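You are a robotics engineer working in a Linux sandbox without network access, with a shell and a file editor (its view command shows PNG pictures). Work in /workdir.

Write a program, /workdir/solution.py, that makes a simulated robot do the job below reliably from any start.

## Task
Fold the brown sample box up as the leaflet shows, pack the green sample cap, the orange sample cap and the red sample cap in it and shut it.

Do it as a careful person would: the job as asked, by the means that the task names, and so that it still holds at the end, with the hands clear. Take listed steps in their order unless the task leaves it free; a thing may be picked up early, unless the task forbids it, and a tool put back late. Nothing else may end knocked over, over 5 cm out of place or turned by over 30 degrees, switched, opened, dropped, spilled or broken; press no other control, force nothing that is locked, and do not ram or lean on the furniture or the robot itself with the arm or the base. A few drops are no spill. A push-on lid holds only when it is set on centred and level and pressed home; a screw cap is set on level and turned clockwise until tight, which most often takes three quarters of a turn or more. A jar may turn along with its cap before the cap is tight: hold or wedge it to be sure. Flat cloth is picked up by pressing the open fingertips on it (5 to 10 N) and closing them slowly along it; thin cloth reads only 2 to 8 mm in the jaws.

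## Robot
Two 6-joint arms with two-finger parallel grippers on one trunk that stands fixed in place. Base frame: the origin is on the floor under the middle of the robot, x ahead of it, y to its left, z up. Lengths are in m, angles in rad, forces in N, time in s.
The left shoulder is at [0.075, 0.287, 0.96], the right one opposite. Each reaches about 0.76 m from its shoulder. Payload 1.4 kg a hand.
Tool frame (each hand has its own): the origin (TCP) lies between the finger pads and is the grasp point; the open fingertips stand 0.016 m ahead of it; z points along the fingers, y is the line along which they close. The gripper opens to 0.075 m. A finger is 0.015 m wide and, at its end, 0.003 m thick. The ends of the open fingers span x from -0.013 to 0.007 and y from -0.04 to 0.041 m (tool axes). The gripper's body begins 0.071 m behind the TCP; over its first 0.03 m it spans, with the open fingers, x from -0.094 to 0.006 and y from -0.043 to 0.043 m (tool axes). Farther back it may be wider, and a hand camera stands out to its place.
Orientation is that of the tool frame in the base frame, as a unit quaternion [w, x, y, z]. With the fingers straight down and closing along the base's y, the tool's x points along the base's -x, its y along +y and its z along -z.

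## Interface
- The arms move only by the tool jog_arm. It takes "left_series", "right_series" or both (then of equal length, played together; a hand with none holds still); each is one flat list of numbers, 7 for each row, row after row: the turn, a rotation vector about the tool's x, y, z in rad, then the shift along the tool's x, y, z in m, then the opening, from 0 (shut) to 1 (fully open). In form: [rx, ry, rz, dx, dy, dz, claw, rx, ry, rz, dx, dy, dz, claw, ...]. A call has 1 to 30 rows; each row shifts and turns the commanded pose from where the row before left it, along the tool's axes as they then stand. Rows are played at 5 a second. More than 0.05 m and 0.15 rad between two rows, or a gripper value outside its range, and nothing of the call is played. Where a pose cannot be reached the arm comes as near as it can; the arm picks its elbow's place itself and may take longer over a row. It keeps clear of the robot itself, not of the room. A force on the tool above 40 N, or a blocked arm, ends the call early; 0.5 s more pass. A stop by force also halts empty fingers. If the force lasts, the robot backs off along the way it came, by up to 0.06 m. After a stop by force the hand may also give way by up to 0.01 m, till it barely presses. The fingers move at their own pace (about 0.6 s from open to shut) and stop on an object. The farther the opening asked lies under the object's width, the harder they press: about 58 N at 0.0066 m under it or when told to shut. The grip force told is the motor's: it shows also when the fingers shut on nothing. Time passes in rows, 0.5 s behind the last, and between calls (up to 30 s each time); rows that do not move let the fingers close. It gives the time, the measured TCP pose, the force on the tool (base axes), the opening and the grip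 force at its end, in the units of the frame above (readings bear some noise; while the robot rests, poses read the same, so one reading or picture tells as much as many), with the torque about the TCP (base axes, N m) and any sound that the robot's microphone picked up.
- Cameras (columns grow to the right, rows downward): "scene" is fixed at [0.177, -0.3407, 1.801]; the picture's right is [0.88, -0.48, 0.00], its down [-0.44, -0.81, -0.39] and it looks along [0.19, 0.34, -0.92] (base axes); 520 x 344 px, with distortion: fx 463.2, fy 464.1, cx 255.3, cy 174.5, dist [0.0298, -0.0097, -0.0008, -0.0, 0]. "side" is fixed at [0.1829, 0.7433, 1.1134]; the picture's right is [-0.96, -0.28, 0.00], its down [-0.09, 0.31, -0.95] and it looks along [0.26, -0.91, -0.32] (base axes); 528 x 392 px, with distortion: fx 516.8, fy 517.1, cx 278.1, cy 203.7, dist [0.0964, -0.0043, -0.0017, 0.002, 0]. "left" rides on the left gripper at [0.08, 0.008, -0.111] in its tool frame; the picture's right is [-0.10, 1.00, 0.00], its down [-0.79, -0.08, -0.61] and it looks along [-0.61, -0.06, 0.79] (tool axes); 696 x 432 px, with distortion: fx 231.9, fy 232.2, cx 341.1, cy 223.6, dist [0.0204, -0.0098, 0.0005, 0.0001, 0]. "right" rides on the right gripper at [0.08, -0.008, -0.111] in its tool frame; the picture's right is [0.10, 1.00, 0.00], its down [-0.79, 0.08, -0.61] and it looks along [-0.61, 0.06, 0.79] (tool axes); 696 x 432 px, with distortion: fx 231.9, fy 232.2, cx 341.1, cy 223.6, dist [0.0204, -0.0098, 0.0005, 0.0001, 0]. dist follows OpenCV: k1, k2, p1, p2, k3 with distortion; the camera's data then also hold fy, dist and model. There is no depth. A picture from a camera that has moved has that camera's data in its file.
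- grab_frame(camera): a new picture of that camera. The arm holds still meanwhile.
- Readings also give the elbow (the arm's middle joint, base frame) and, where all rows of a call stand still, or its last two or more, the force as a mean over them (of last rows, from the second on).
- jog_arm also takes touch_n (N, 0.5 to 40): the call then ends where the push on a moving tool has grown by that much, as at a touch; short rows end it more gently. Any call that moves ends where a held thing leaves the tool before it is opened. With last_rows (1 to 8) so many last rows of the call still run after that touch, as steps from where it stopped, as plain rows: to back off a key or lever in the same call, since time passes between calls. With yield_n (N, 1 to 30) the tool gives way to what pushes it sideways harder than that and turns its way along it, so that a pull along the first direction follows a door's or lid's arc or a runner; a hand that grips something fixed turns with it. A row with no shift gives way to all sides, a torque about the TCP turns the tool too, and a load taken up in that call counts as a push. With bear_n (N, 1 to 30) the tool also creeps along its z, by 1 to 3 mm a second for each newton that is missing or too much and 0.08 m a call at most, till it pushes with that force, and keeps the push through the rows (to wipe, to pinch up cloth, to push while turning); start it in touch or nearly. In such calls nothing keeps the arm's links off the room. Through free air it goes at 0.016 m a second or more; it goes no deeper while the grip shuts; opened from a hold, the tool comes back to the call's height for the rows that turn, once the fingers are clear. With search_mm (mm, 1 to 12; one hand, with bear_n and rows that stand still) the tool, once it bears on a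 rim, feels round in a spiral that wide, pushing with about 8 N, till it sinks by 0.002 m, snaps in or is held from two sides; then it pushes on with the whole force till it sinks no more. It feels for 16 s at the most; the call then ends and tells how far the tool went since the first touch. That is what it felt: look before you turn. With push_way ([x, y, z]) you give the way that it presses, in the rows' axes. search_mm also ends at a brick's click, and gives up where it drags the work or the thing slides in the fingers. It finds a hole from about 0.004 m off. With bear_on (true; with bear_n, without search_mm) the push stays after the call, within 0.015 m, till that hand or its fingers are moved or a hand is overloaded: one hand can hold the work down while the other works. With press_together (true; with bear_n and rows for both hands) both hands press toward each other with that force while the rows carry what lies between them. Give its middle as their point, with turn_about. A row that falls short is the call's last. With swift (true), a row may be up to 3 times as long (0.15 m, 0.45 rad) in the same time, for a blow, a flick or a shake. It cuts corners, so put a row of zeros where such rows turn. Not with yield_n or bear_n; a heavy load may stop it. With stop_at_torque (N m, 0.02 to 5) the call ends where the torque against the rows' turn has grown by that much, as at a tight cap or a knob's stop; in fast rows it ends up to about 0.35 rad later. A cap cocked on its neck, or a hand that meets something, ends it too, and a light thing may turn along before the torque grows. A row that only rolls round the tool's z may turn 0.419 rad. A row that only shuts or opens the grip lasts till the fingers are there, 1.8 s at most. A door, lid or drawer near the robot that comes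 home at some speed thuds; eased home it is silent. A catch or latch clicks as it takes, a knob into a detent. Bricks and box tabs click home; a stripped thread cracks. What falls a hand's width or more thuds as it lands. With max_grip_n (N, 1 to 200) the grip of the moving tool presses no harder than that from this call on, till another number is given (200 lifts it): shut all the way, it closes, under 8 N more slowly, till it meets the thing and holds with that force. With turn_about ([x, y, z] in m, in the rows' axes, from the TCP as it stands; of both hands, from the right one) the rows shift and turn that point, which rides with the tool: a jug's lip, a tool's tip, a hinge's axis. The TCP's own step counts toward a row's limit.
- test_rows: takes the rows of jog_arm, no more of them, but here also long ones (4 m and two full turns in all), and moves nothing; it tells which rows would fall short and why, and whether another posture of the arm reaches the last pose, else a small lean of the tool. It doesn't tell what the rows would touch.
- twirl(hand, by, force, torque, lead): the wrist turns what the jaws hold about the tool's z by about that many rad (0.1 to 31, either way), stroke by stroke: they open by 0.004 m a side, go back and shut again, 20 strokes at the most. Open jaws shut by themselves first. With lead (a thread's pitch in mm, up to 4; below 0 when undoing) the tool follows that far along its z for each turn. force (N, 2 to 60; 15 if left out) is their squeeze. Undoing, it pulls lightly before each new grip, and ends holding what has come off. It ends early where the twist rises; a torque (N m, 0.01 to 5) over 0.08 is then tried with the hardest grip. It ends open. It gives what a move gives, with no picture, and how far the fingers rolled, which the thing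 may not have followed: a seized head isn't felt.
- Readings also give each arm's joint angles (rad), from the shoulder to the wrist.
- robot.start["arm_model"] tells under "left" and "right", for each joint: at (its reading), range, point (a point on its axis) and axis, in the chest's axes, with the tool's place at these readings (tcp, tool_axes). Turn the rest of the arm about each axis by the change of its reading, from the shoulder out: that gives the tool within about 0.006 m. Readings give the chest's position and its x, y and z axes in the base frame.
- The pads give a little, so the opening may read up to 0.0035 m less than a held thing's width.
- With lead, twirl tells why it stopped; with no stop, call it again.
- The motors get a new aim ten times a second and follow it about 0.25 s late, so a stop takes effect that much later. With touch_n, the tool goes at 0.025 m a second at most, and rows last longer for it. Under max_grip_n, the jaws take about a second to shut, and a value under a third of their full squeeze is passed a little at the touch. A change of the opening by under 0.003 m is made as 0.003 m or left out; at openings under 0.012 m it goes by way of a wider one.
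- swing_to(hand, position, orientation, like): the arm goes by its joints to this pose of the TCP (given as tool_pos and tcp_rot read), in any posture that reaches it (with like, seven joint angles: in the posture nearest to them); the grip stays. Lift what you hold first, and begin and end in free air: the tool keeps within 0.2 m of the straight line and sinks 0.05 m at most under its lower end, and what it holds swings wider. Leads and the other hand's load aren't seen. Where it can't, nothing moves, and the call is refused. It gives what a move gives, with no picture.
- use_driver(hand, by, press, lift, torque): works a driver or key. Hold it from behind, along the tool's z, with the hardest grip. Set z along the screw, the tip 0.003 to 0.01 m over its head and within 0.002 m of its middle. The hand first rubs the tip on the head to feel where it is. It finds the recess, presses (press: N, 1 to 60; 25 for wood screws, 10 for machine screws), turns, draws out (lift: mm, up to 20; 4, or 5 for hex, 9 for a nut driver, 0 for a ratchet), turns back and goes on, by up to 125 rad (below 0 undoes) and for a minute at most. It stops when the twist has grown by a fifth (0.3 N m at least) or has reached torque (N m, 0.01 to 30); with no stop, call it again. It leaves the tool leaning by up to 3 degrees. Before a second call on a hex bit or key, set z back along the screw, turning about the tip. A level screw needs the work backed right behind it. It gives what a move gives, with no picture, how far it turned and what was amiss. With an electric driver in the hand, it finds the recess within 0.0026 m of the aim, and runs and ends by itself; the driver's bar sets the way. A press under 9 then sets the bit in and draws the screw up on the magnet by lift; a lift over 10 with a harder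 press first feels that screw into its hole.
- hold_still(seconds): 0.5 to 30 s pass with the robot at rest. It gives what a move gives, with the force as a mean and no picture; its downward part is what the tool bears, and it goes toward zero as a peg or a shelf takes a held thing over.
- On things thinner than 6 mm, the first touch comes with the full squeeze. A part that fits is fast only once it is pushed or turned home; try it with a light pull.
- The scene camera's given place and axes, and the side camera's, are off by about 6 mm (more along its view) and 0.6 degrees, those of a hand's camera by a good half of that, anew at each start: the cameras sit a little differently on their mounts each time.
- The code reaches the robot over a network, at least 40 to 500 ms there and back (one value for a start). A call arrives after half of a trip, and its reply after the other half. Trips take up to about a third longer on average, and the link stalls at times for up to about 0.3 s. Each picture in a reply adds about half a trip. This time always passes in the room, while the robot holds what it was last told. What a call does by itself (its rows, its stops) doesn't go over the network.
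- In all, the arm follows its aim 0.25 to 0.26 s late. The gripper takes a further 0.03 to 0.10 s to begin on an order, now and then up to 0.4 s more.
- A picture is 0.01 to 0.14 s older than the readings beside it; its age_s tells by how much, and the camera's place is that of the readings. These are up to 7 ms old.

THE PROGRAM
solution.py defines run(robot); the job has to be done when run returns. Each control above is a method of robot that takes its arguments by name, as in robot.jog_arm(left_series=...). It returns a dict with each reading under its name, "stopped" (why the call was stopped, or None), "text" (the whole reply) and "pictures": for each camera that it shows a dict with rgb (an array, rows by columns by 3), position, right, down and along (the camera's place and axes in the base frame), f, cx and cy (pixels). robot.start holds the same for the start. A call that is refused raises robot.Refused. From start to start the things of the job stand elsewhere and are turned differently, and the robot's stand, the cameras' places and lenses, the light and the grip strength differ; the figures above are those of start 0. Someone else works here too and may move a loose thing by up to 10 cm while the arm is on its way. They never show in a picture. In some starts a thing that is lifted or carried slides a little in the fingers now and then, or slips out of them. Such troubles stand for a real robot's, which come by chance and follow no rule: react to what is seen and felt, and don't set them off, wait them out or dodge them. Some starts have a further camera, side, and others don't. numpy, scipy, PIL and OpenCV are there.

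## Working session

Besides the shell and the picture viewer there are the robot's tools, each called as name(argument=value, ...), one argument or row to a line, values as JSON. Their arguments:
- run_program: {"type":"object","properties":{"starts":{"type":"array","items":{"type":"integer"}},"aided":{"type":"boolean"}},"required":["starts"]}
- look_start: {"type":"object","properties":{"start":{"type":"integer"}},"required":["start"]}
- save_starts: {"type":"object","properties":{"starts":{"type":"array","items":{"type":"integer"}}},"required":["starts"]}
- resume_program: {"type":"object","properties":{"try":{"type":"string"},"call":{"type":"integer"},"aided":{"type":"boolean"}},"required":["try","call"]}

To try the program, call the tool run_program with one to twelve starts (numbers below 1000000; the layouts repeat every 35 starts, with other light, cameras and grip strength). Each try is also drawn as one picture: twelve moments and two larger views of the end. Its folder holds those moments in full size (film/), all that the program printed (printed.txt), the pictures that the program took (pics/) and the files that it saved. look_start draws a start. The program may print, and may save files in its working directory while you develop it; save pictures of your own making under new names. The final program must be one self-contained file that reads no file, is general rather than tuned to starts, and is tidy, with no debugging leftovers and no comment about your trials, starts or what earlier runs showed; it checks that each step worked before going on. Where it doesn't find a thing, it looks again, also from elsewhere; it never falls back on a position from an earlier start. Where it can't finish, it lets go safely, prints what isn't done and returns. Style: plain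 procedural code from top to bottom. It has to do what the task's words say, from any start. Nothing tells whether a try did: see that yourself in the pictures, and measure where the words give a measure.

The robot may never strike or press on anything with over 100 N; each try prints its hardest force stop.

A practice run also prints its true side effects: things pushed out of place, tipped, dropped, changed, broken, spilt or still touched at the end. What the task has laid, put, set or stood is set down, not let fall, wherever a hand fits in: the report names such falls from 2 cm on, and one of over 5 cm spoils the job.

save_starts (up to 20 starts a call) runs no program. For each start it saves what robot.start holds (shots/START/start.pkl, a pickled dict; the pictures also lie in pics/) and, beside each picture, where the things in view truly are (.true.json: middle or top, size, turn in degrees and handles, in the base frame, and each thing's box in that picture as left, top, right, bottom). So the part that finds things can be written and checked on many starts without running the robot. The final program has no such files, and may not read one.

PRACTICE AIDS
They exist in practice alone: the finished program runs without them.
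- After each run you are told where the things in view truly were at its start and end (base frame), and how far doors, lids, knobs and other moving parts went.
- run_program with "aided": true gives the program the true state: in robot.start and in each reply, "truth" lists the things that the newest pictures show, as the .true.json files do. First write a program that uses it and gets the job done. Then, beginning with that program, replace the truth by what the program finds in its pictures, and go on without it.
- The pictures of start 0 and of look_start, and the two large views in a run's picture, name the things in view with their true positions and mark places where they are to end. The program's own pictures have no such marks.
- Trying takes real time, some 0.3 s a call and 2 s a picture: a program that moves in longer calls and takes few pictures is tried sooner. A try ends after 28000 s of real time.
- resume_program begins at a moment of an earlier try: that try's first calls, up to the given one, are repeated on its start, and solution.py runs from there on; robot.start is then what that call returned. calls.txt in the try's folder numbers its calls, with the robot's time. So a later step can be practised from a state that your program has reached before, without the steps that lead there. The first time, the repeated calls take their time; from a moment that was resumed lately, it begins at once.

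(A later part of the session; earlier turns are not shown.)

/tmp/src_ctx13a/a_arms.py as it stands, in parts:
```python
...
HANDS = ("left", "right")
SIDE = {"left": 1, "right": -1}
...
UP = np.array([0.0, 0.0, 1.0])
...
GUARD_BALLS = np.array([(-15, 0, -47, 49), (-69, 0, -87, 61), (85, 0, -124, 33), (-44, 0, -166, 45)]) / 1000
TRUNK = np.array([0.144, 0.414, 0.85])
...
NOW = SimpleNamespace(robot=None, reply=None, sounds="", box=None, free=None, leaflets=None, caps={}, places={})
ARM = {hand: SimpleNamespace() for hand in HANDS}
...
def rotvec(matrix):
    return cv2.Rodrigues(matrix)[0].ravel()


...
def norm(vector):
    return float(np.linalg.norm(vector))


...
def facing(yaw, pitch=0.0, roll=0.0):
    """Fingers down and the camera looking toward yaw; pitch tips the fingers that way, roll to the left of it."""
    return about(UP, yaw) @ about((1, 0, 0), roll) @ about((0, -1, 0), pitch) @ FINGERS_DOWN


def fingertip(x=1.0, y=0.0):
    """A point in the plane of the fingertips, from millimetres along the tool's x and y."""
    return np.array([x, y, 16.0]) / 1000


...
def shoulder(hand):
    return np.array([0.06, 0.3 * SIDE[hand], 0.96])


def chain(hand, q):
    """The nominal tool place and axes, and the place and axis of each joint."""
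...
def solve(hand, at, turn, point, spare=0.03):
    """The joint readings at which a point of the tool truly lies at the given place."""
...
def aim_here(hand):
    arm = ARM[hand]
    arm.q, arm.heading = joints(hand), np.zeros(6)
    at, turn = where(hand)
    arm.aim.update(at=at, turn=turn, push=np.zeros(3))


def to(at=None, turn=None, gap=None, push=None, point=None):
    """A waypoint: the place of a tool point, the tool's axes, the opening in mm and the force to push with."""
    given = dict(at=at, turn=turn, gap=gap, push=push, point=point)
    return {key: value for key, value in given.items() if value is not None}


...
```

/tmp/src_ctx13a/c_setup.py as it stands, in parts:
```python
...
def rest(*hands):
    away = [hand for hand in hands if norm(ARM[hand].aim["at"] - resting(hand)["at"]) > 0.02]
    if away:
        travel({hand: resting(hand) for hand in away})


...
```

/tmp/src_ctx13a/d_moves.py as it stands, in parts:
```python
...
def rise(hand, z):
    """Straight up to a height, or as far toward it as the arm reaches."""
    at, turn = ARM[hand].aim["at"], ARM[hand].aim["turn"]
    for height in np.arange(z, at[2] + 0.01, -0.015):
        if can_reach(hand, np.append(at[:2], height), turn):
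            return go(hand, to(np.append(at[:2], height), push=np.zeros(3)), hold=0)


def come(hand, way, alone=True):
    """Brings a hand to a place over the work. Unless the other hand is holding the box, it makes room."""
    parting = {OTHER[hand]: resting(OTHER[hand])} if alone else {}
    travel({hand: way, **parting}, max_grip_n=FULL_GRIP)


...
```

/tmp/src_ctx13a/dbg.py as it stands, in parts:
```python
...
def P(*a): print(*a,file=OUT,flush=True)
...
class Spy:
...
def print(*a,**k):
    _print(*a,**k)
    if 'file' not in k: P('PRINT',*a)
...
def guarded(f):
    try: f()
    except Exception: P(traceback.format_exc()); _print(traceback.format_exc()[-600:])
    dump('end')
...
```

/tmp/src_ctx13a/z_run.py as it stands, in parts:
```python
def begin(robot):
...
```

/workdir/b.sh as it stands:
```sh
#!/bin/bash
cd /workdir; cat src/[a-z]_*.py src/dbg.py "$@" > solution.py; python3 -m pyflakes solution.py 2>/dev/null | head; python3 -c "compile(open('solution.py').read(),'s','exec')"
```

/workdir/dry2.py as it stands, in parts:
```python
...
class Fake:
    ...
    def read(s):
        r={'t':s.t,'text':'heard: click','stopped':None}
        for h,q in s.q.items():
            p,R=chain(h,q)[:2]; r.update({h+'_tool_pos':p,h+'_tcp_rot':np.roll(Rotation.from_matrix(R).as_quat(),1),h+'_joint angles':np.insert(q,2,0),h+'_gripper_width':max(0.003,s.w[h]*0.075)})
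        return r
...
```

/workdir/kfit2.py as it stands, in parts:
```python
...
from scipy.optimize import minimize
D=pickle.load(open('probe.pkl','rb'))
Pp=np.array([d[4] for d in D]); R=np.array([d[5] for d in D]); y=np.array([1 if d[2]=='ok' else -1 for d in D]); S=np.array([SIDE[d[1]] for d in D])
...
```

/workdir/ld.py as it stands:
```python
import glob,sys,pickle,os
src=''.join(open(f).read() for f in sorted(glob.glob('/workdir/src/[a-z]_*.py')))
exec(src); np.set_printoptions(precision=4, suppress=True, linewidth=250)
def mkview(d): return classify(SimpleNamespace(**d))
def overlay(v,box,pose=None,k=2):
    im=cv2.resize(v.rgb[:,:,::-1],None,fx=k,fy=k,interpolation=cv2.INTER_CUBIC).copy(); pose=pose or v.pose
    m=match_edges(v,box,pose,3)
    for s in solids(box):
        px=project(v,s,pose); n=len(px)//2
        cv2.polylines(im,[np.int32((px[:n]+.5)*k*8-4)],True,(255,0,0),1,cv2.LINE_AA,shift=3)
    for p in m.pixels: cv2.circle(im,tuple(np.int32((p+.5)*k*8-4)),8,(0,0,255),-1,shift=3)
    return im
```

View /workdir/runs/065_start43/film.png

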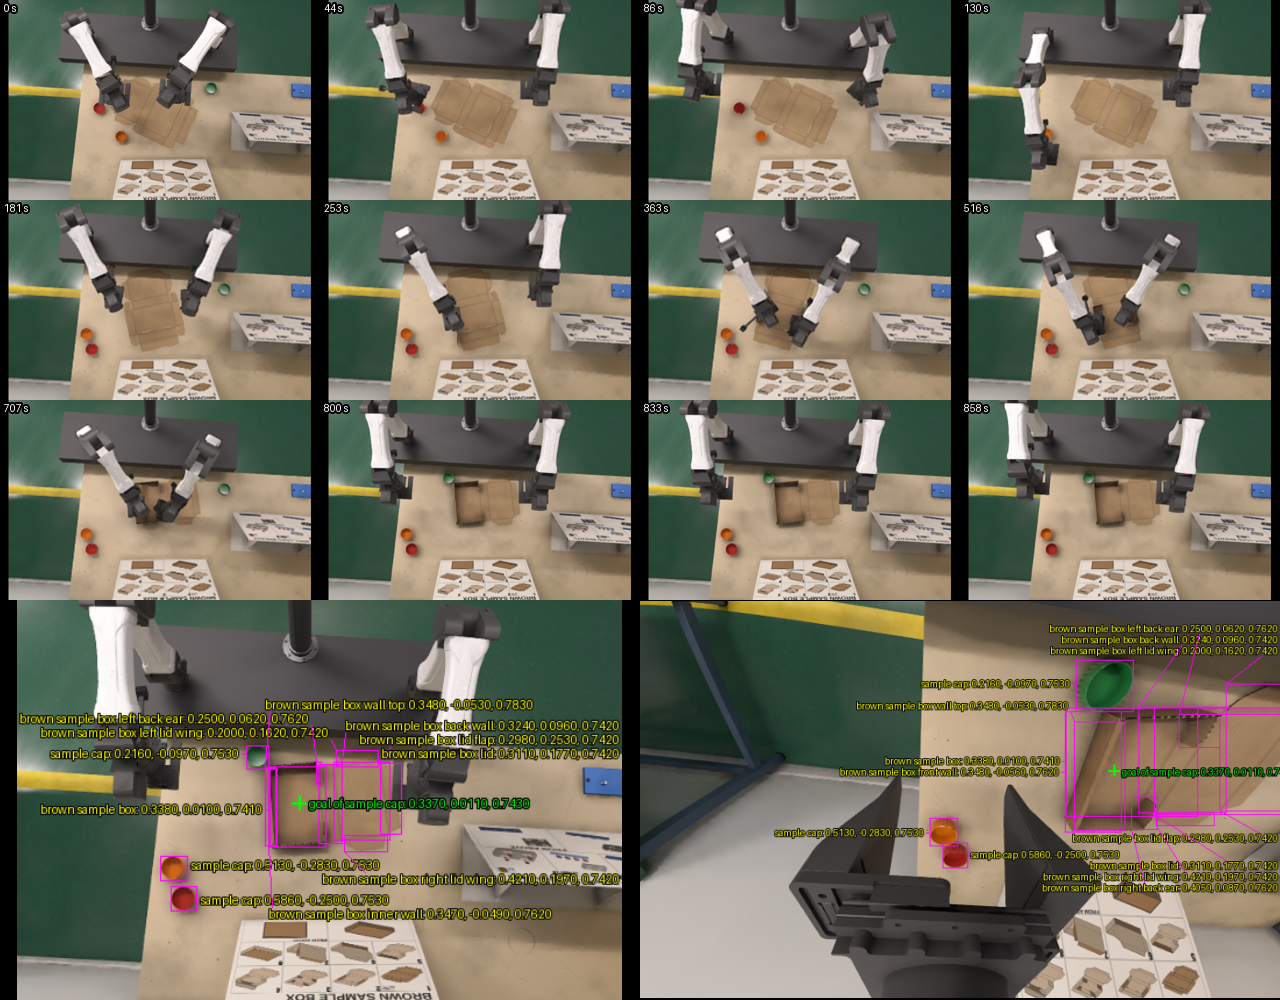

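```bash
cd /workdir; cat > t.py <<'E'
exec(open('ld.py').read())
D=pickle.load(open('probe.pkl','rb'))
from collections import Counter
print(Counter((d[2]) for d in D))
print(Counter(re.sub(r'[-\d.]+','#',d[7])[:150] for d in D).most_common(12))
for d in D:
    s=SIDE[d[1]]; p=d[4]; R=d[5]; yaw=np.degrees(np.arctan2(-R[1,0],-R[0,0]))
    if 0.195<p[0]<0.25 and s*p[1]<0.14 and (-s*yaw>45):
        pl,Rr,O,A=chain(d[1],d[6]); balls=pl+GUARD_BALLS[:,:3]@Rr.T
        m=(np.linalg.norm(np.maximum(np.abs(balls)-TRUNK,0),axis=1)-GUARD_BALLS[:,3])
        print(d[0],d[1],d[2],np.round(p*1e3),round(-s*yaw),np.round(m*1e3),np.round(O[3]*1e3),np.round(np.degrees(d[6])))
E
python3 t.py
```

```text
Counter({'ok': 1308, 'body': 252})
[('every row is in reach', 1308), ("right hand would fall short: row # (row #: the arm would meet the robot's body; short by # m and # rad; no clear posture reaches the last pose from he", 128), ("left hand would fall short: row # (row #: the arm would meet the robot's body; short by # m and # rad; no clear posture reaches the last pose from her", 123), ("left hand would fall short: row # (row #: the arm would meet the robot's body; short by # m and # rad; another posture of the arm reaches the last pos", 1)]
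_start1 left ok [243. 131. 816.] 103 [ 50.  46. 114. 122.] [ 240.  106. 1060.] [ 47.  11. 132.  35.  84. -55.]
_start1 right ok [244. -83. 815.] 93 [ 69.  86. 123. 159.] [ 311. -102. 1048.] [ 38.  23. 119.  43.  57. -62.]
_start1 left ok [223.   6. 813.] 66 [ 36.  55.  70. 115.] [ 244.  -49. 1050.] [62. 36. 97. 50. 91. -4.]
_start1 right ok [208.  64. 796.] 73 [18. 34. 25. 94.] [ 210.   42. 1039.] [ 66.  33. 105.  27.  85.  -7.]
_start1 left ok [245.  59. 786.] 101 [ 62.  54. 125. 125.] [ 289.   11. 1023.] [ 52.  34. 107.  47.  77. -50.]
_start1 left ok [228.  33. 848.] 88 [ 31.  53.  41. 113.] [ 151.   93. 1070.] [ 66.   1. 140.   7. 101. -20.]
_start1 right ok [243.  27. 796.] 65 [ 56.  75.  39. 118.] [ 247.  -18. 1035.] [ 56.  28. 115.  18.  78.  -8.]
_start1 right body [215. -77. 766.] 95 [  6. -22.  11.  34.] [ 152.  -77. 1000.] [ 68.  18. 142.   4. 103. -27.]
_start1 left ok [222. -12. 765.] 87 [ 45.  49.  85. 107.] [285. -65. 995.] [ 58.  49.  89.  53.  74. -30.]
_start1 right ok [ 198. -129.  796.] 111 [11. 10. 85. 96.] [ 223. -129. 1041.] [ 46.   9. 141.  30.  70. -65.]
_start1 right ok [216. -41. 775.] 110 [ 33.  19. 111.  98.] [ 261.   -6. 1013.] [ 56.  34. 111.  42.  72. -57.]
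_start1 right ok [221. -14. 806.] 90 [24. 14. 83. 81.] [ 212.   75. 1032.] [ 68.  40.  95.  54.  99. -22.]
_start1 left ok [207.  42. 858.] 57 [ 39.  73.  99. 145.] [ 221.   -2. 1098.] [ 62.  21. 108.  51.  94.   5.]
_start1 left ok [214.  39. 867.] 95 [ 47.  71. 115. 155.] [ 207.   33. 1112.] [ 61.  12. 116.  43.  85. -33.]
_start1 right ok [214. -12. 824.] 55 [ 24.  54.  52. 111.] [ 205.   13. 1066.] [ 65.  25. 111.  39.  99.  10.]
_start1 right ok [236. -99. 837.] 75 [ 41.  46.  93. 108.] [ 213.  -16. 1062.] [ 62.  21. 117.  47. 107. -14.]
_start1 left ok [202.  95. 802.] 98 [18. 15. 92. 97.] [ 243.   22. 1033.] [ 57.  27. 117.  48.  82. -41.]
_start1 left ok [226.  -2. 766.] 101 [35. 18. 86. 76.] [ 239.  -62. 1003.] [ 64.  43.  97.  46.  86. -37.]
_start1 left ok [243.  17. 873.] 91 [ 70.  84. 141. 165.] [ 232.  -22. 1114.] [ 62.  24. 100.  54.  92. -29.]
_start1 right ok [222. -28. 843.] 115 [ 44.  62. 123. 145.] [ 236.  -56. 1086.] [ 54.  14. 121.  36.  68. -59.]
_start1 right ok [239. -91. 760.] 92 [30.  3. 33. 31.] [179. -51. 989.] [ 64.  26. 134.  13. 108. -29.]
_start1 left ok [220. -52. 860.] 110 [ 50.  76. 117. 155.] [ 226.   -3. 1099.] [ 61.  22. 107.  35.  69. -47.]
_start2 right ok [ 210. -130.  841.] 96 [ 33.  47. 112. 135.] [ 236.  -87. 1081.] [ 50.  10. 127.  47.  82. -46.]
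_start2 left ok [206.  33. 800.] 79 [ 24.  35.  68. 104.] [ 247.  -17. 1035.] [ 60.  33. 106.  46.  82. -19.]
_start2 left ok [203. -54. 788.] 99 [20. 20. 74. 97.] [ 235.  -41. 1030.] [ 63.  36. 102.  34.  69. -37.]
_start2 right ok [220. -37. 835.] 111 [ 42.  60. 120. 143.] [ 250.  -56. 1077.] [ 52.  17. 119.  39.  65. -60.]
_start2 right ok [ 221. -114.  826.] 117 [ 20.   5. 119.  96.] [ 188.  -55. 1059.] [ 62.  13. 129.  40.  97. -55.]
_start2 left ok [241. 126. 800.] 87 [43. 45. 47. 94.] [ 198.  185. 1033.] [ 40.  -1. 154.   3.  74. -43.]
_start2 right ok [ 217. -114.  877.] 61 [ 57.  83. 138. 158.] [ 253.  -22. 1100.] [ 55.  20. 109.  64.  96.  -6.]
_start2 right ok [224.  21. 763.] 101 [ 42.  32. 102.  98.] [ 268.   58. 1001.] [ 60.  45.  93.  47.  73. -43.]
_start2 right ok [228. -10. 879.] 60 [ 77. 119. 123. 192.] [ 285.  -10. 1114.] [52. 25. 99. 54. 72. -8.]
_start2 left ok [197.  10. 818.] 97 [-4.  4. 57. 90.] [ 157.   -3. 1057.] [ 72.  21. 119.  30.  98. -25.]
_start3 left ok [200.  67. 799.] 46 [ 22.  59.  13. 107.] [ 236.  113. 1034.] [ 47.  14. 136.  17.  70.   1.]
_start3 right ok [204. -36. 827.] 49 [ 31.  74.  58. 135.] [ 251.  -48. 1065.] [ 53.  20. 119.  35.  75.   4.]
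_start3 right ok [214.  36. 782.] 89 [ 36.  42.  76. 110.] [ 262.   20. 1019.] [ 58.  37. 104.  33.  65. -33.]
_start3 left ok [232. 114. 862.] 78 [ 57.  85.  93. 155.] [ 212.  124. 1105.] [ 49.  -2. 134.  34.  86. -28.]
_start3 left ok [242.  11. 771.] 82 [47. 42. 41. 80.] [ 214.   68. 1007.] [ 56.  22. 133.   0.  81. -23.]
_start3 left ok [198. -46. 805.] 54 [ 27.  62.  59. 122.] [ 274.  -74. 1032.] [60. 45. 86. 54. 73.  6.]
_start3 left ok [200. 107. 848.] 46 [ 23.  66.  65. 129.] [ 181.  102. 1091.] [ 59.  -0. 136.  33. 100.  12.]
_start3 left ok [236. 110. 827.] 82 [ 45.  67.  53. 122.] [ 208.  172. 1062.] [ 41.  -4. 147.  13.  71. -38.]
_start3 right body [227. -35. 784.] 51 [23. 33. -8. 60.] [ 181.   -9. 1020.] [ 67.  26. 123.  23. 113.  17.]
_start3 left ok [241.  24. 826.] 83 [ 51.  55. 108. 121.] [ 249.  -56. 1056.] [ 62.  37.  94.  57.  95. -21.]
_start3 right ok [234.  52. 837.] 119 [ 48.  52. 139. 140.] [ 234.   52. 1083.] [ 64.  32.  95.  47.  78. -55.]
_start3 left ok [242. -32. 760.] 90 [39. 19. 38. 55.] [196.  -9. 998.] [ 66.  33. 117.  11.  95. -23.]
_start3 right ok [ 249. -138.  796.] 56 [ 64.  86.  53. 126.] [ 269. -111. 1038.] [ 42.  18. 130.  30.  89. -13.]
_start3 left ok [205.  81. 854.] 67 [ 43.  72. 118. 152.] [ 274.   16. 1079.] [ 53.  25. 107.  60.  81. -14.]
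_start3 left ok [221. 122. 862.] 92 [ 50.  75. 109. 155.] [ 217.  122. 1107.] [ 49.  -1. 133.  40.  81. -43.]
_start3 left ok [233. 136. 837.] 58 [ 40.  70.  45. 121.] [ 187.  143. 1076.] [ 51.  -5. 144.  22.  99.  -7.]
_start3 right ok [ 239. -117.  799.] 83 [ 56.  61.  96. 125.] [ 280.  -64. 1034.] [ 47.  25. 120.  43.  83. -36.]
_start3 right ok [231.  -6. 812.] 91 [ 38.  33. 100. 103.] [ 236.   72. 1043.] [ 65.  40.  92.  56.  93. -26.]
_start4 left ok [203.  -7. 820.] 51 [ 8. 35. 51. 90.] [ 187.  -77. 1053.] [ 71.  36.  96.  53. 108.  21.]
_start4 left ok [218.  67. 875.] 85 [ 58.  90. 113. 169.] [ 223.   73. 1120.] [ 54.   6. 122.  43.  80. -30.]
_start4 right ok [ 220. -114.  789.] 119 [21.  3. 81. 74.] [ 182. -171. 1025.] [ 47.   1. 155.   4.  73. -66.]
_start4 right ok [216.  -7. 867.] 89 [ 34.  43. 109. 126.] [ 159.   46. 1094.] [ 74.  25. 104.  50. 110. -16.]
_start4 left ok [219. 114. 792.] 85 [ 32.  41.  51. 101.] [ 228.  152. 1032.] [ 41.   8. 144.  16.  68. -43.]
_start4 right ok [212. -46. 845.] 62 [ 42.  72. 107. 144.] [ 266.   22. 1074.] [57. 31. 99. 60. 86. -5.]
_start4 left ok [237.  41. 818.] 55 [ 68. 104.  94. 163.] [ 322.    9. 1043.] [48. 36. 99. 54. 74. -7.]
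_start4 left ok [210. -61. 846.] 76 [ 43.  73.  99. 152.] [ 261.  -79. 1083.] [ 62.  40.  82.  57.  74. -15.]
_start4 right body [197.   4. 777.] 57 [ -6.  -0. -14.  47.] [ 152.   23. 1014.] [ 74.  30. 117.  24. 112.  18.]
_start8 right body [221. -97. 789.] 103 [  9. -28.  55.  41.] [ 153.  -38. 1010.] [ 70.  22. 133.  24. 111. -34.]
_start8 left ok [236. -59. 871.] 73 [ 59.  79. 109. 148.] [ 205. -107. 1106.] [ 70.  39.  78.  61. 105.  -2.]
_start8 right ok [ 240. -112.  774.] 93 [ 58.  54. 102. 117.] [ 284.  -89. 1014.] [ 43.  26. 125.  34.  74. -52.]
_start8 left ok [208. -37. 833.] 96 [ 13.  33.  56. 109.] [ 165.   -2. 1070.] [ 71.  20. 117.  22.  94. -24.]
_start8 left ok [215.  94. 799.] 87 [15. 19. 28. 83.] [ 176.  122. 1039.] [ 57.   4. 146.  10.  89. -29.]
_start8 left ok [224. -53. 778.] 92 [ 48.  52.  95. 119.] [ 279.  -29. 1012.] [ 56.  41.  99.  34.  60. -38.]
_start8 left ok [236. -44. 842.] 78 [ 61.  92.  88. 158.] [ 261.   -4. 1080.] [ 57.  27. 104.  35.  70. -21.]
_start8 left ok [241.  45. 837.] 58 [ 64.  97.  89. 156.] [ 271.   24. 1078.] [ 53.  24. 109.  45.  85.  -6.]
_start8 left ok [219. 138. 843.] 78 [ 52.  77. 124. 157.] [ 305.   73. 1062.] [ 43.  23. 114.  60.  78. -35.]
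_start8 right ok [ 242. -116.  791.] 45 [ 69. 104.  69. 145.] [ 319.  -70. 1017.] [ 42.  32. 114.  46.  83.  -3.]
_start8 right ok [ 226. -110.  779.] 73 [22. 16.  2. 57.] [ 176.  -99. 1015.] [ 60.  13. 144.   9. 104. -14.]
_start8 left ok [201. -31. 874.] 56 [ 47.  95.  78. 161.] [ 205.   19. 1112.] [ 63.  14. 113.  32.  82.   6.]
_start8 left ok [213. -59. 805.] 67 [21. 31. 56. 86.] [ 215. -137. 1036.] [70. 52. 72. 63. 99.  4.]
_start9 right ok [224.  46. 806.] 102 [ 36.  32. 105. 113.] [ 244.   79. 1048.] [ 64.  41.  88.  51.  79. -39.]
_start9 left body [214.  24. 794.] 116 [15. -1. 84. 81.] [ 191.   35. 1037.] [ 64.  20. 127.  22.  84. -51.]
_start9 right ok [244. -58. 841.] 87 [ 68.  90. 113. 163.] [ 272.  -67. 1084.] [ 48.  17. 117.  41.  71. -40.]
_start9 left body [203. -73. 794.] 47 [11. 40.  2. 84.] [ 195.  -38. 1036.] [ 68.  32. 108.  22.  93.  21.]
_start9 left ok [230.  85. 863.] 66 [ 71. 107. 125. 183.] [ 302.   57. 1094.] [ 45.  21. 109.  57.  73. -22.]
_start9 right ok [218.  40. 815.] 88 [12.  8. 57. 80.] [ 167.   83. 1047.] [ 74.  37.  96.  43. 107. -14.]
_start9 left ok [238. 116. 814.] 86 [ 52.  57. 108. 127.] [ 270.   51. 1048.] [ 50.  24. 118.  47.  87. -36.]
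_start9 left ok [206. 110. 869.] 77 [ 42.  61. 128. 145.] [ 222.   32. 1099.] [ 59.  15. 116.  57.  94. -18.]
_start9 right body [232.  70. 790.] 112 [ 21. -19.  78.  54.] [ 171.  110. 1019.] [ 75.  45.  89.  43. 105. -38.]
_start9 left ok [247.  52. 766.] 51 [ 73. 104.  53. 136.] [313.  26. 999.] [ 47.  39. 107.  39.  78.  -3.]
_start9 right body [226.  77. 783.] 50 [ 32.  51. -22.  78.] [ 203.   -7. 1011.] [ 64.  29. 120.   0.  88.  12.]
_start9 right ok [246. -87. 764.] 86 [ 60.  57.  85. 102.] [ 275.  -29. 1000.] [ 52.  34. 115.  38.  86. -34.]
_start9 left ok [212. -56. 800.] 92 [ 27.  34.  72. 108.] [ 237.  -52. 1043.] [ 63.  37.  98.  38.  75. -29.]
_start9 left ok [245. -70. 768.] 55 [52. 63.  5. 83.] [ 233.  -84. 1011.] [66. 45. 91. 36. 99. 10.]
_start9 left ok [233.  28. 828.] 47 [ 48.  88.  30. 131.] [ 225.   87. 1064.] [ 52.  11. 131.  15.  81.   5.]
_start9 right body [196. -74. 810.] 50 [-13.  16.  -3.  73.] [ 128.  -68. 1041.] [ 74.  10. 139.  17. 120.  25.]
_start9 right ok [215. -57. 822.] 64 [ 29.  60.  35. 118.] [ 210.  -91. 1064.] [ 54.   9. 134.  20.  82.  -9.]
_start9 right ok [220. -14. 875.] 53 [ 61. 107.  86. 170.] [ 222.  -52. 1116.] [ 57.  10. 118.  34.  83.   4.]
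_start9 left ok [220. 136. 825.] 98 [ 37.  51.  98. 131.] [ 242.  135. 1070.] [ 42.   6. 136.  37.  73. -57.]
_start9 right ok [199.  56. 832.] 83 [  6.  38.  28. 106.] [ 158.    2. 1066.] [ 72.  20. 118.  16.  95. -10.]
_start9 left ok [235.  24. 847.] 106 [ 60.  81. 126. 159.] [ 260.   60. 1086.] [ 50.  16. 118.  37.  63. -56.]
_start9 left ok [214.  92. 836.] 48 [ 39.  79.  80. 140.] [ 250.   59. 1076.] [ 52.  17. 120.  44.  88.   4.]
_start9 left ok [202. 103. 818.] 75 [ 18.  40.  64. 113.] [ 225.   77. 1060.] [ 53.  13. 129.  36.  83. -22.]
_start9 right ok [211.  -1. 798.] 92 [20. 29. 44. 90.] [ 201.  -71. 1031.] [ 58.  16. 134.   5.  73. -30.]
```

```bash
cd /workdir; cat > exp/f5.py <<'E'

def run(robot):
    begin(Spy(robot)); S=pickle.load(open('/workdir/runs/065_start43/states/0389.pkl','rb')); vars(NOW).update(S['now'])
    for h in HANDS: ARM[h].error=S['arm'][h]['error']; ARM[h].friction=S['arm'][h]['friction']; aim_here(h); P(h,np.round(np.degrees(ARM[h].friction),1))
    def test(h,q):
        p0,Ra=ARM[h].command; rows=[]; p,R=chain(h,q)[:2]
        for pp in (p+[0.1,0,0.04],p):
            rows+=[*rotvec(Ra.T@R),*(Ra.T@(pp-p0)),1.0]; p0,Ra=pp,R
        balls=p+GUARD_BALLS[:,:3]@R.T; m=(np.linalg.norm(np.maximum(np.abs(balls)-TRUNK,0),axis=1)-GUARD_BALLS[:,3])
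        return str(np.round(p*1e3))+str(np.round(m*1e3))+NOW.robot.r.test_rows(**{h+'_series':[float(x) for x in rows]})['text'][:160]
    def body():
        rest(*HANDS)
        for h,yaw,pitch,x,y in (('right',75,0,.218,-.106),('left',-90,20,.218,-.095),('right',90,30,.218,-.095),('right',60,0,.218,-.095)):
            for z in (.829,.749): P(h,yaw,z,test(h,solve(h,np.array([x,y,z]),facing(yaw,pitch),fingertip())))
            try: come(h,to(np.array([x,y,.829]),facing(yaw,pitch),75)); P('came',np.round(np.degrees(ARM[h].command_q),1))
            except Trouble as e: P('trouble',e,np.round(np.degrees(ARM[h].command_q),1),NOW.reply['text'][:600])
            rise(h,0.9); rest(h)
    guarded(body)
E
./b.sh exp/f5.py
```

```text
(no output)
```

run_program(
  starts=[43],
  aided=true,
)

```text
start 43: the program ran to its end; ended at 34 s after 21 calls; force stops 0; side effects: none; picture: runs/066_start43/film.png
truly, at the start (base frame, m): brown sample box middle [0.392, 0.092, 0.741], turned 159.0 degrees; sample cap middle [0.242, 0.33, 0.753], turned -109.0 degrees; brown sample box inside top [0.391, 0.091, 0.743], turned 159.0 degrees; sample cap middle [0.516, -0.111, 0.753], turned 103.0 degrees; sample cap middle [0.38, -0.232, 0.753], turned -111.0 degrees; brown sample box lid flap middle [0.302, -0.137, 0.741], turned to 0.0 degrees (shut 90.0, open 0.0); brown sample box lid middle [0.33, -0.065, 0.741], turned to -0.0 degrees (shut 90.0, open 0.0); brown sample box left lid wing middle [0.433, -0.109, 0.741], turned to 0.0 degrees (shut 90.0, open 0.0); brown sample box right lid wing middle [0.225, -0.026, 0.741], turned to 0.0 degrees (shut 90.0, open 0.0); brown sample box back wall middle [0.36, 0.011, 0.741], turned to -0.0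 degrees (shut 90.0, open 0.0); brown sample box right side middle [0.278, 0.137, 0.741], turned to 0.0 degrees (shut 90.0, open 0.0); brown sample box right back ear middle [0.247, 0.056, 0.741], turned to 0.0 degrees (shut 90.0, open 0.0); brown sample box right front ear middle [0.311, 0.22, 0.741], turned to -0.0 degrees (shut 90.0, open 0.0); brown sample box left back ear middle [0.474, -0.033, 0.741], turned to 0.0 degrees (shut 90.0, open 0.0); brown sample box front wall middle [0.424, 0.174, 0.741], turned to -0.0 degrees (shut 90.0, open 0.0); brown sample box wall top middle [0.433, 0.196, 0.741], turned to -0.0 degrees (shut 90.0, open 0.0)
truly, at the end (base frame, m): brown sample box middle [0.392, 0.092, 0.741], turned 159.0 degrees; sample cap middle [0.242, 0.33, 0.753], turned -109.0 degrees; brown sample box inside top [0.391, 0.091, 0.743], turned 159.0 degrees; sample cap middle [0.516, -0.111, 0.753], turned 103.0 degrees; sample cap middle [0.38, -0.232, 0.753], turned -111.0 degrees; brown sample box right front ear middle [0.311, 0.22, 0.741], turned to -0.0 degrees (shut 90.0, open 0.0); brown sample box right side middle [0.278, 0.137, 0.741], turned to 0.0 degrees (shut 90.0, open 0.0); brown sample box lid flap middle [0.302, -0.137, 0.741], turned to 0.0 degrees (shut 90.0, open 0.0); brown sample box inner wall middle [0.441, 0.218, 0.741], turned to 0.0 degrees (shut 90.0, open 0.0); brown sample box wall top middle [0.433, 0.196, 0.741], turned to -0.0 degrees (shut 90.0, open 0.0); brown sample box front wall middle [0.424, 0.174, 0.741], turned to -0.0 degrees (shut 90.0, open 0.0); brown sample box right back ear middle [0.247, 0.056, 0.741], turned to 0.0 degrees (shut 90.0, open 0.0); brown sample box lid middle [0.33, -0.065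, 0.741], turned to -0.0 degrees (shut 90.0, open 0.0); brown sample box left lid wing middle [0.433, -0.109, 0.741], turned to 0.0 degrees (shut 90.0, open 0.0); brown sample box right lid wing middle [0.225, -0.026, 0.741], turned to 0.0 degrees (shut 90.0, open 0.0); brown sample box back wall middle [0.36, 0.011, 0.741], turned to -0.0 degrees (shut 90.0, open 0.0)
truly, parts that move: brown sample box lid flap turns from 90 (shut) to 0 (open) degrees: 0 at the start, 0 to 0 on the way, 0 at the end; brown sample box lid turns from 90 (shut) to 0 (open) degrees: -0 at the start, -0 to -0 on the way, -0 at the end; brown sample box left lid wing turns from 90 (shut) to 0 (open) degrees: 0 at the start, 0 to 0 on the way, 0 at the end; brown sample box right lid wing turns from 90 (shut) to 0 (open) degrees: 0 at the start, 0 to 0 on the way, 0 at the end; brown sample box back wall turns from 90 (shut) to 0 (open) degrees: -0 at the start, -0 to -0 on the way, -0 at the end; brown sample box right side turns from 90 (shut) to 0 (open) degrees: 0 at the start, 0 to 0 on the way, 0 at the end; brown sample box right back ear turns from 90 (shut) to 0 (open) degrees: 0 at the start, 0 to 0 on the way, 0 at the end; brown sample box right front ear turns from 90 (shut) to 0 (open) degrees: -0 at the start, -0 to -0 on the way, -0 at the end
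```

```bash
cd /workdir; cut -c1-420 runs/066_start43/out.txt
```

```text
left [[0.5 1.4 0.3 1.5 0.3 0.9]
 [0.7 1.9 2.  1.  1.  1. ]]
right [[0.4 0.8 1.3 1.5 1.  0.9]
 [0.6 1.5 0.6 1.1 1.  1.7]]
rest:3           t2 l[304 34 177] e[-0 0 7] w75 F[-1 -3 0] r[-330 126 169] e[-1 3 -1] w75 F[-1 -2 0] RS0 RFE-0 RBE0 FW-0 WT-0 IW0 box[82 -58 150.5]
right 75 0.829 [209. -98. 845.][ 33.  58.  94. 136.]every row is in reach
right 75 0.749 [209. -97. 765.][21. 22. 28. 69.]right hand would fall short: row 2 (row 2: the arm would meet the robot's body; short by 0.018 m and 0.0 rad; no clear posture reaches the last pose from here; 
  !! 5.4 ["right hand out of reach, approached as far as the arm can: row 11 (row 11: the arm would meet the robot's body; short by 0.009 m and 0.052 rad)"]
come:3           t5 r[-98 139 90] e[0 0 0] w75 F[-1 0 2] l[305 31 176] e[0 0 0] w75 F[-1 -3 1] RS0 RFE-0 RBE0 FW-0 WT-0 IW0 box[82 -58 150.5]
trouble a move was cut short (None) [ 53.4  11.6 123.7  44.7  86.9 -21.6] t: 5.4
left_tool_pos: [0.259, 0.3037, 0.9335]
left_tcp_rot: [-0.023, -0.014, 0.999, -0.021]
left_force: [3.4, -0.4, 1.1]
left_moment: [0.08, 0.01, 0.07]
left_gripper_width: 0.075
left_gripper_force: 0.1
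left_joint angles: [-0.049, -0.047, 0.0, 2.068, 1.169, 1.529, -0.023]
left_elbow: [0.068, 0.2999, 1.2239]
right_tool_pos: [0.2129, -0.1056, 0.8457]
right_tcp_rot: [-0.007, -0.61, 0.792, 0.026]
right_force: [-0.3, -1.1, 2.0]
right_moment: [-0.07, -0.01, -0.04]
right_gripper_width: 0.075
right_gripper_force: 0.0
right_joint angles: [0.932, 0.202, 0.0, 2.159, 0.78, 1.517, -0.377]
right_elbow: [0.1
rise:5           t7 r[-99 138 154] e[-1 -1 -6] w75 F[0 1 -2] RS0 RFE-0 RBE0 FW-0 WT-0 IW0 box[82 -58 150.5]
rest:3           t10 r[-329 126 166] e[-0 3 -4] w75 F[-1 -3 0] RS0 RFE-0 RBE0 FW-0 WT-0 IW0 box[82 -58 150.5]
left -90 0.829 [219. -73. 844.][ 40.  67.  83. 141.]every row is in reach
left -90 0.749 [219. -75. 763.][29. 23. 46. 76.]every row is in reach
come:3           t14 l[-83 139 94] e[-4 -1 5] w75 F[4 2 -0] r[-329 127 167] e[-0 5 -3] w75 F[-1 -3 0] LS0 RS0 RFE-0 LBE0 RBE0 FW-0 WT-0 IW0 box[82 -58 150.5]
came [ 65.4  31.4  95.6  36.4  78.3 -23. ]
rise:5           t15 l[-90 140 176] e[-11 -0 16] w75 F[-0 0 -2] LS0 RS0 RFE-0 LBE0 RBE0 FW-0 WT-0 IW0 box[82 -58 150.5]
rest:3           t18 l[301 30 174] e[-4 -3 4] w75 F[0 -3 1] LS0 RS0 RFE-0 LBE0 RBE0 FW-0 WT-0 IW0 box[82 -58 150.5]
right 90 0.829 [211. -94. 846.][ 32.  65.  59. 130.]right hand would fall short: row 2 (row 2: the arm would meet the robot's body; short by 0.003 m and 0.0 rad; no clear posture reaches the last pose from here; 
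right 90 0.749 [211. -93. 765.][19. 12. 40. 62.]right hand would fall short: row 2 (row 2: the arm would meet the robot's body; short by 0.021 m and 0.0 rad; no clear posture reaches the last pose from here; 
  !! 22.4 ["right hand out of reach, approached as far as the arm can: row 14 (row 14: the arm would meet the robot's body; short by 0.01 m and 0.052 rad)"]
come:3           t22 r[-90 140 84] e[0 0 0] w75 F[2 -4 0] l[303 33 173] e[0 0 0] w75 F[-1 -4 0] LS0 RS0 RFE-0 LBE0 RBE0 FW-0 WT-0 IW0 box[82 -58 150.5]
trouble a move was cut short (None) [ 42.9  -7.1 146.2  20.8  66.4 -43.3] t: 22.4
left_tool_pos: [0.2576, 0.3014, 0.931]
left_tcp_rot: [-0.026, -0.019, 0.999, -0.029]
left_force: [4.0, 0.0, 0.4]
left_moment: [-0.05, -0.01, -0.02]
left_gripper_width: 0.075
left_gripper_force: 0.1
left_joint angles: [-0.049, -0.045, 0.0, 2.077, 1.164, 1.517, -0.014]
left_elbow: [0.0679, 0.2999, 1.2241]
right_tool_pos: [0.213, -0.1047, 0.8411]
right_tcp_rot: [-0.172, 0.684, -0.68, -0.2]
right_force: [3.3, 2.3, 0.5]
right_moment: [-0.09, -0.04, -0.05]
right_gripper_width: 0.075
right_gripper_force: 0.1
right_joint angles: [0.749, -0.124, 0.0, 2.552, 0.363, 1.159, -0.756]
right_elbow: [0
rise:5           t24 r[-88 138 164] e[2 -2 4] w75 F[0 -0 -2] LS0 RS0 RFE-0 LBE0 RBE0 FW-0 WT-0 IW0 box[82 -58 150.5]
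rest:3           t28 r[-326 124 166] e[3 1 -4] w75 F[1 3 -2] LS0 RS0 RFE-0 LBE0 RBE0 FW-0 WT-0 IW0 box[82 -58 150.5]
right 60 0.829 [209. -87. 846.][ 36.  70.  89. 141.]every row is in reach
right 60 0.749 [209. -86. 765.][24. 39. 14. 77.]right hand would fall short: row 2 (row 2: the arm would meet the robot's body; short by 0.015 m and 0.0 rad; no clear posture reaches the last pose from here; 
  !! 30.5 ["right hand out of reach, approached as far as the arm can: row 9 (row 9: the arm would meet the robot's body; short by 0.011 m and 0.035 rad)"]
come:3           t30 r[-81 141 93] e[0 0 0] w75 F[-1 1 2] l[307 39 174] e[0 0 0] w75 F[1 3 -2] LS0 RS0 RFE-0 LBE0 RBE0 FW-0 WT-0 IW0 box[82 -58 150.5]
trouble a move was cut short (None) [ 53.5  11.9 121.9  44.1  86.2  -7.3] t: 30.5
left_tool_pos: [0.2512, 0.3037, 0.9322]
left_tcp_rot: [-0.046, -0.017, 0.999, -0.019]
left_force: [-3.2, 0.4, -1.5]
left_moment: [-0.05, -0.03, 0.05]
left_gripper_width: 0.075
left_gripper_force: 0.0
left_joint angles: [-0.047, -0.031, 0.0, 2.07, 1.197, 1.536, -0.016]
left_elbow: [0.0719, 0.301, 1.2239]
right_tool_pos: [0.2092, -0.0895, 0.8502]
right_tcp_rot: [0.003, -0.506, 0.862, 0.037]
right_force: [-0.5, -0.8, 1.8]
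right_moment: [-0.05, 0.04, 0.04]
right_gripper_width: 0.075
right_gripper_force: 0.0
right_joint angles: [0.934, 0.208, 0.0, 2.128, 0.77, 1.504, -0.127]
right_elbow: [0
rise:5           t32 r[-83 141 152] e[-2 -0 -8] w75 F[1 0 -2] LS0 RS0 RFE-0 LBE0 RBE0 FW-0 WT-0 IW0 box[82 -58 150.5]
rest:3           t34 r[-330 133 164] e[-1 10 -6] w75 F[-2 -4 1] LS0 RS0 RFE-0 LBE0 RBE0 FW-0 WT-0 IW0 box[82 -58 150.5]
## state 13 t34 real49 end
```

```bash
cd /workdir; cat > t.py <<'E'
exec(open('ld.py').read())
D=pickle.load(open('probe.pkl','rb'))
from scipy.optimize import minimize
for st in sorted(set(d[0] for d in D)):
  for h in HANDS:
    E=[d for d in D if d[0]==st and d[1]==h]
    y=np.array([1 if d[2]=='ok' else -1 for d in E])
    B=np.array([chain(d[1],d[6])[0]+GUARD_BALLS[:,:3]@chain(d[1],d[6])[1].T for d in E])
    def marg(T):
        m1=np.linalg.norm(np.maximum(np.abs(B)-T,0),axis=2); m2=np.linalg.norm(np.maximum(np.abs(B-shoulder(h))-0.048*UP,0),axis=2)-0.04
        return (np.minimum(m1,m2)-GUARD_BALLS[:,3]).min(1)*1e3
    r=minimize(lambda x:np.logaddexp(0,-y*marg(TRUNK+x/1e3)/2).sum()+(x**2).sum()/2/30**2,np.zeros(3))
    m=marg(TRUNK); print(st,h,np.round(r.x),'worst body',np.round(np.sort(m[y<0])[::-1][:4]),'worst ok',np.round(np.sort(m[y>0])[:4]))
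from PIL import Image
ims=[Image.open(sorted(glob.glob(f'runs/{r}/film/*.png'))[0]).convert('RGB') for r in ('065_start43','062_start8','065_start14','065_start19')]
print([i.size for i in ims])
w,h=ims[0].size
M=Image.new('RGB',(2*w,2*h))
for k,i in enumerate(ims): M.paste(i,(k%2*w,k//2*h))
M.save('v/a.png')
E
python3 t.py
```

```text
_start1 left [-1. 10.  1.] worst body [2. 2. 1. 1.] worst ok [-3. -2. -0.  2.]
_start1 right [ 1. 31. -2.] worst body [17.  1. -2. -3.] worst ok [-1.  0.  0.  2.]
_start2 left [-1. -0.  4.] worst body [3. 1. 1. 0.] worst ok [-4. -1.  0.  2.]
_start2 right [-2. -4.  5.] worst body [22.  3. -1. -3.] worst ok [-3. -0.  2.  3.]
_start3 left [-1.  0. -1.] worst body [ 4. -2. -3. -3.] worst ok [-2. -1.  1.  3.]
_start3 right [  5. -10.   6.] worst body [8. 6. 5. 2.] worst ok [-1.  0.  6.  8.]
_start4 left [ 2.  2. -8.] worst body [ 9.  2. -1. -6.] worst ok [-6.  0.  5.  6.]
_start4 right [ 4. -1. -1.] worst body [6. 4. 3. 1.] worst ok [-7.  3.  5.  7.]
_start8 left [-5. 11.  1.] worst body [ 9. -1. -2. -4.] worst ok [-10. -10.  -7.  -3.]
_start8 right [-1. -4. -5.] worst body [ 5. -1. -2. -3.] worst ok [-6. -4. -4. -3.]
_start9 left [ 2. -4.  1.] worst body [ 6.  2. -1. -3.] worst ok [-2.  2.  3.  5.]
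_start9 right [-0.  2. -4.] worst body [-2. -4. -5. -8.] worst ok [-2. -1. -1. -0.]
[(640, 400), (640, 400), (640, 400), (640, 400)]
```

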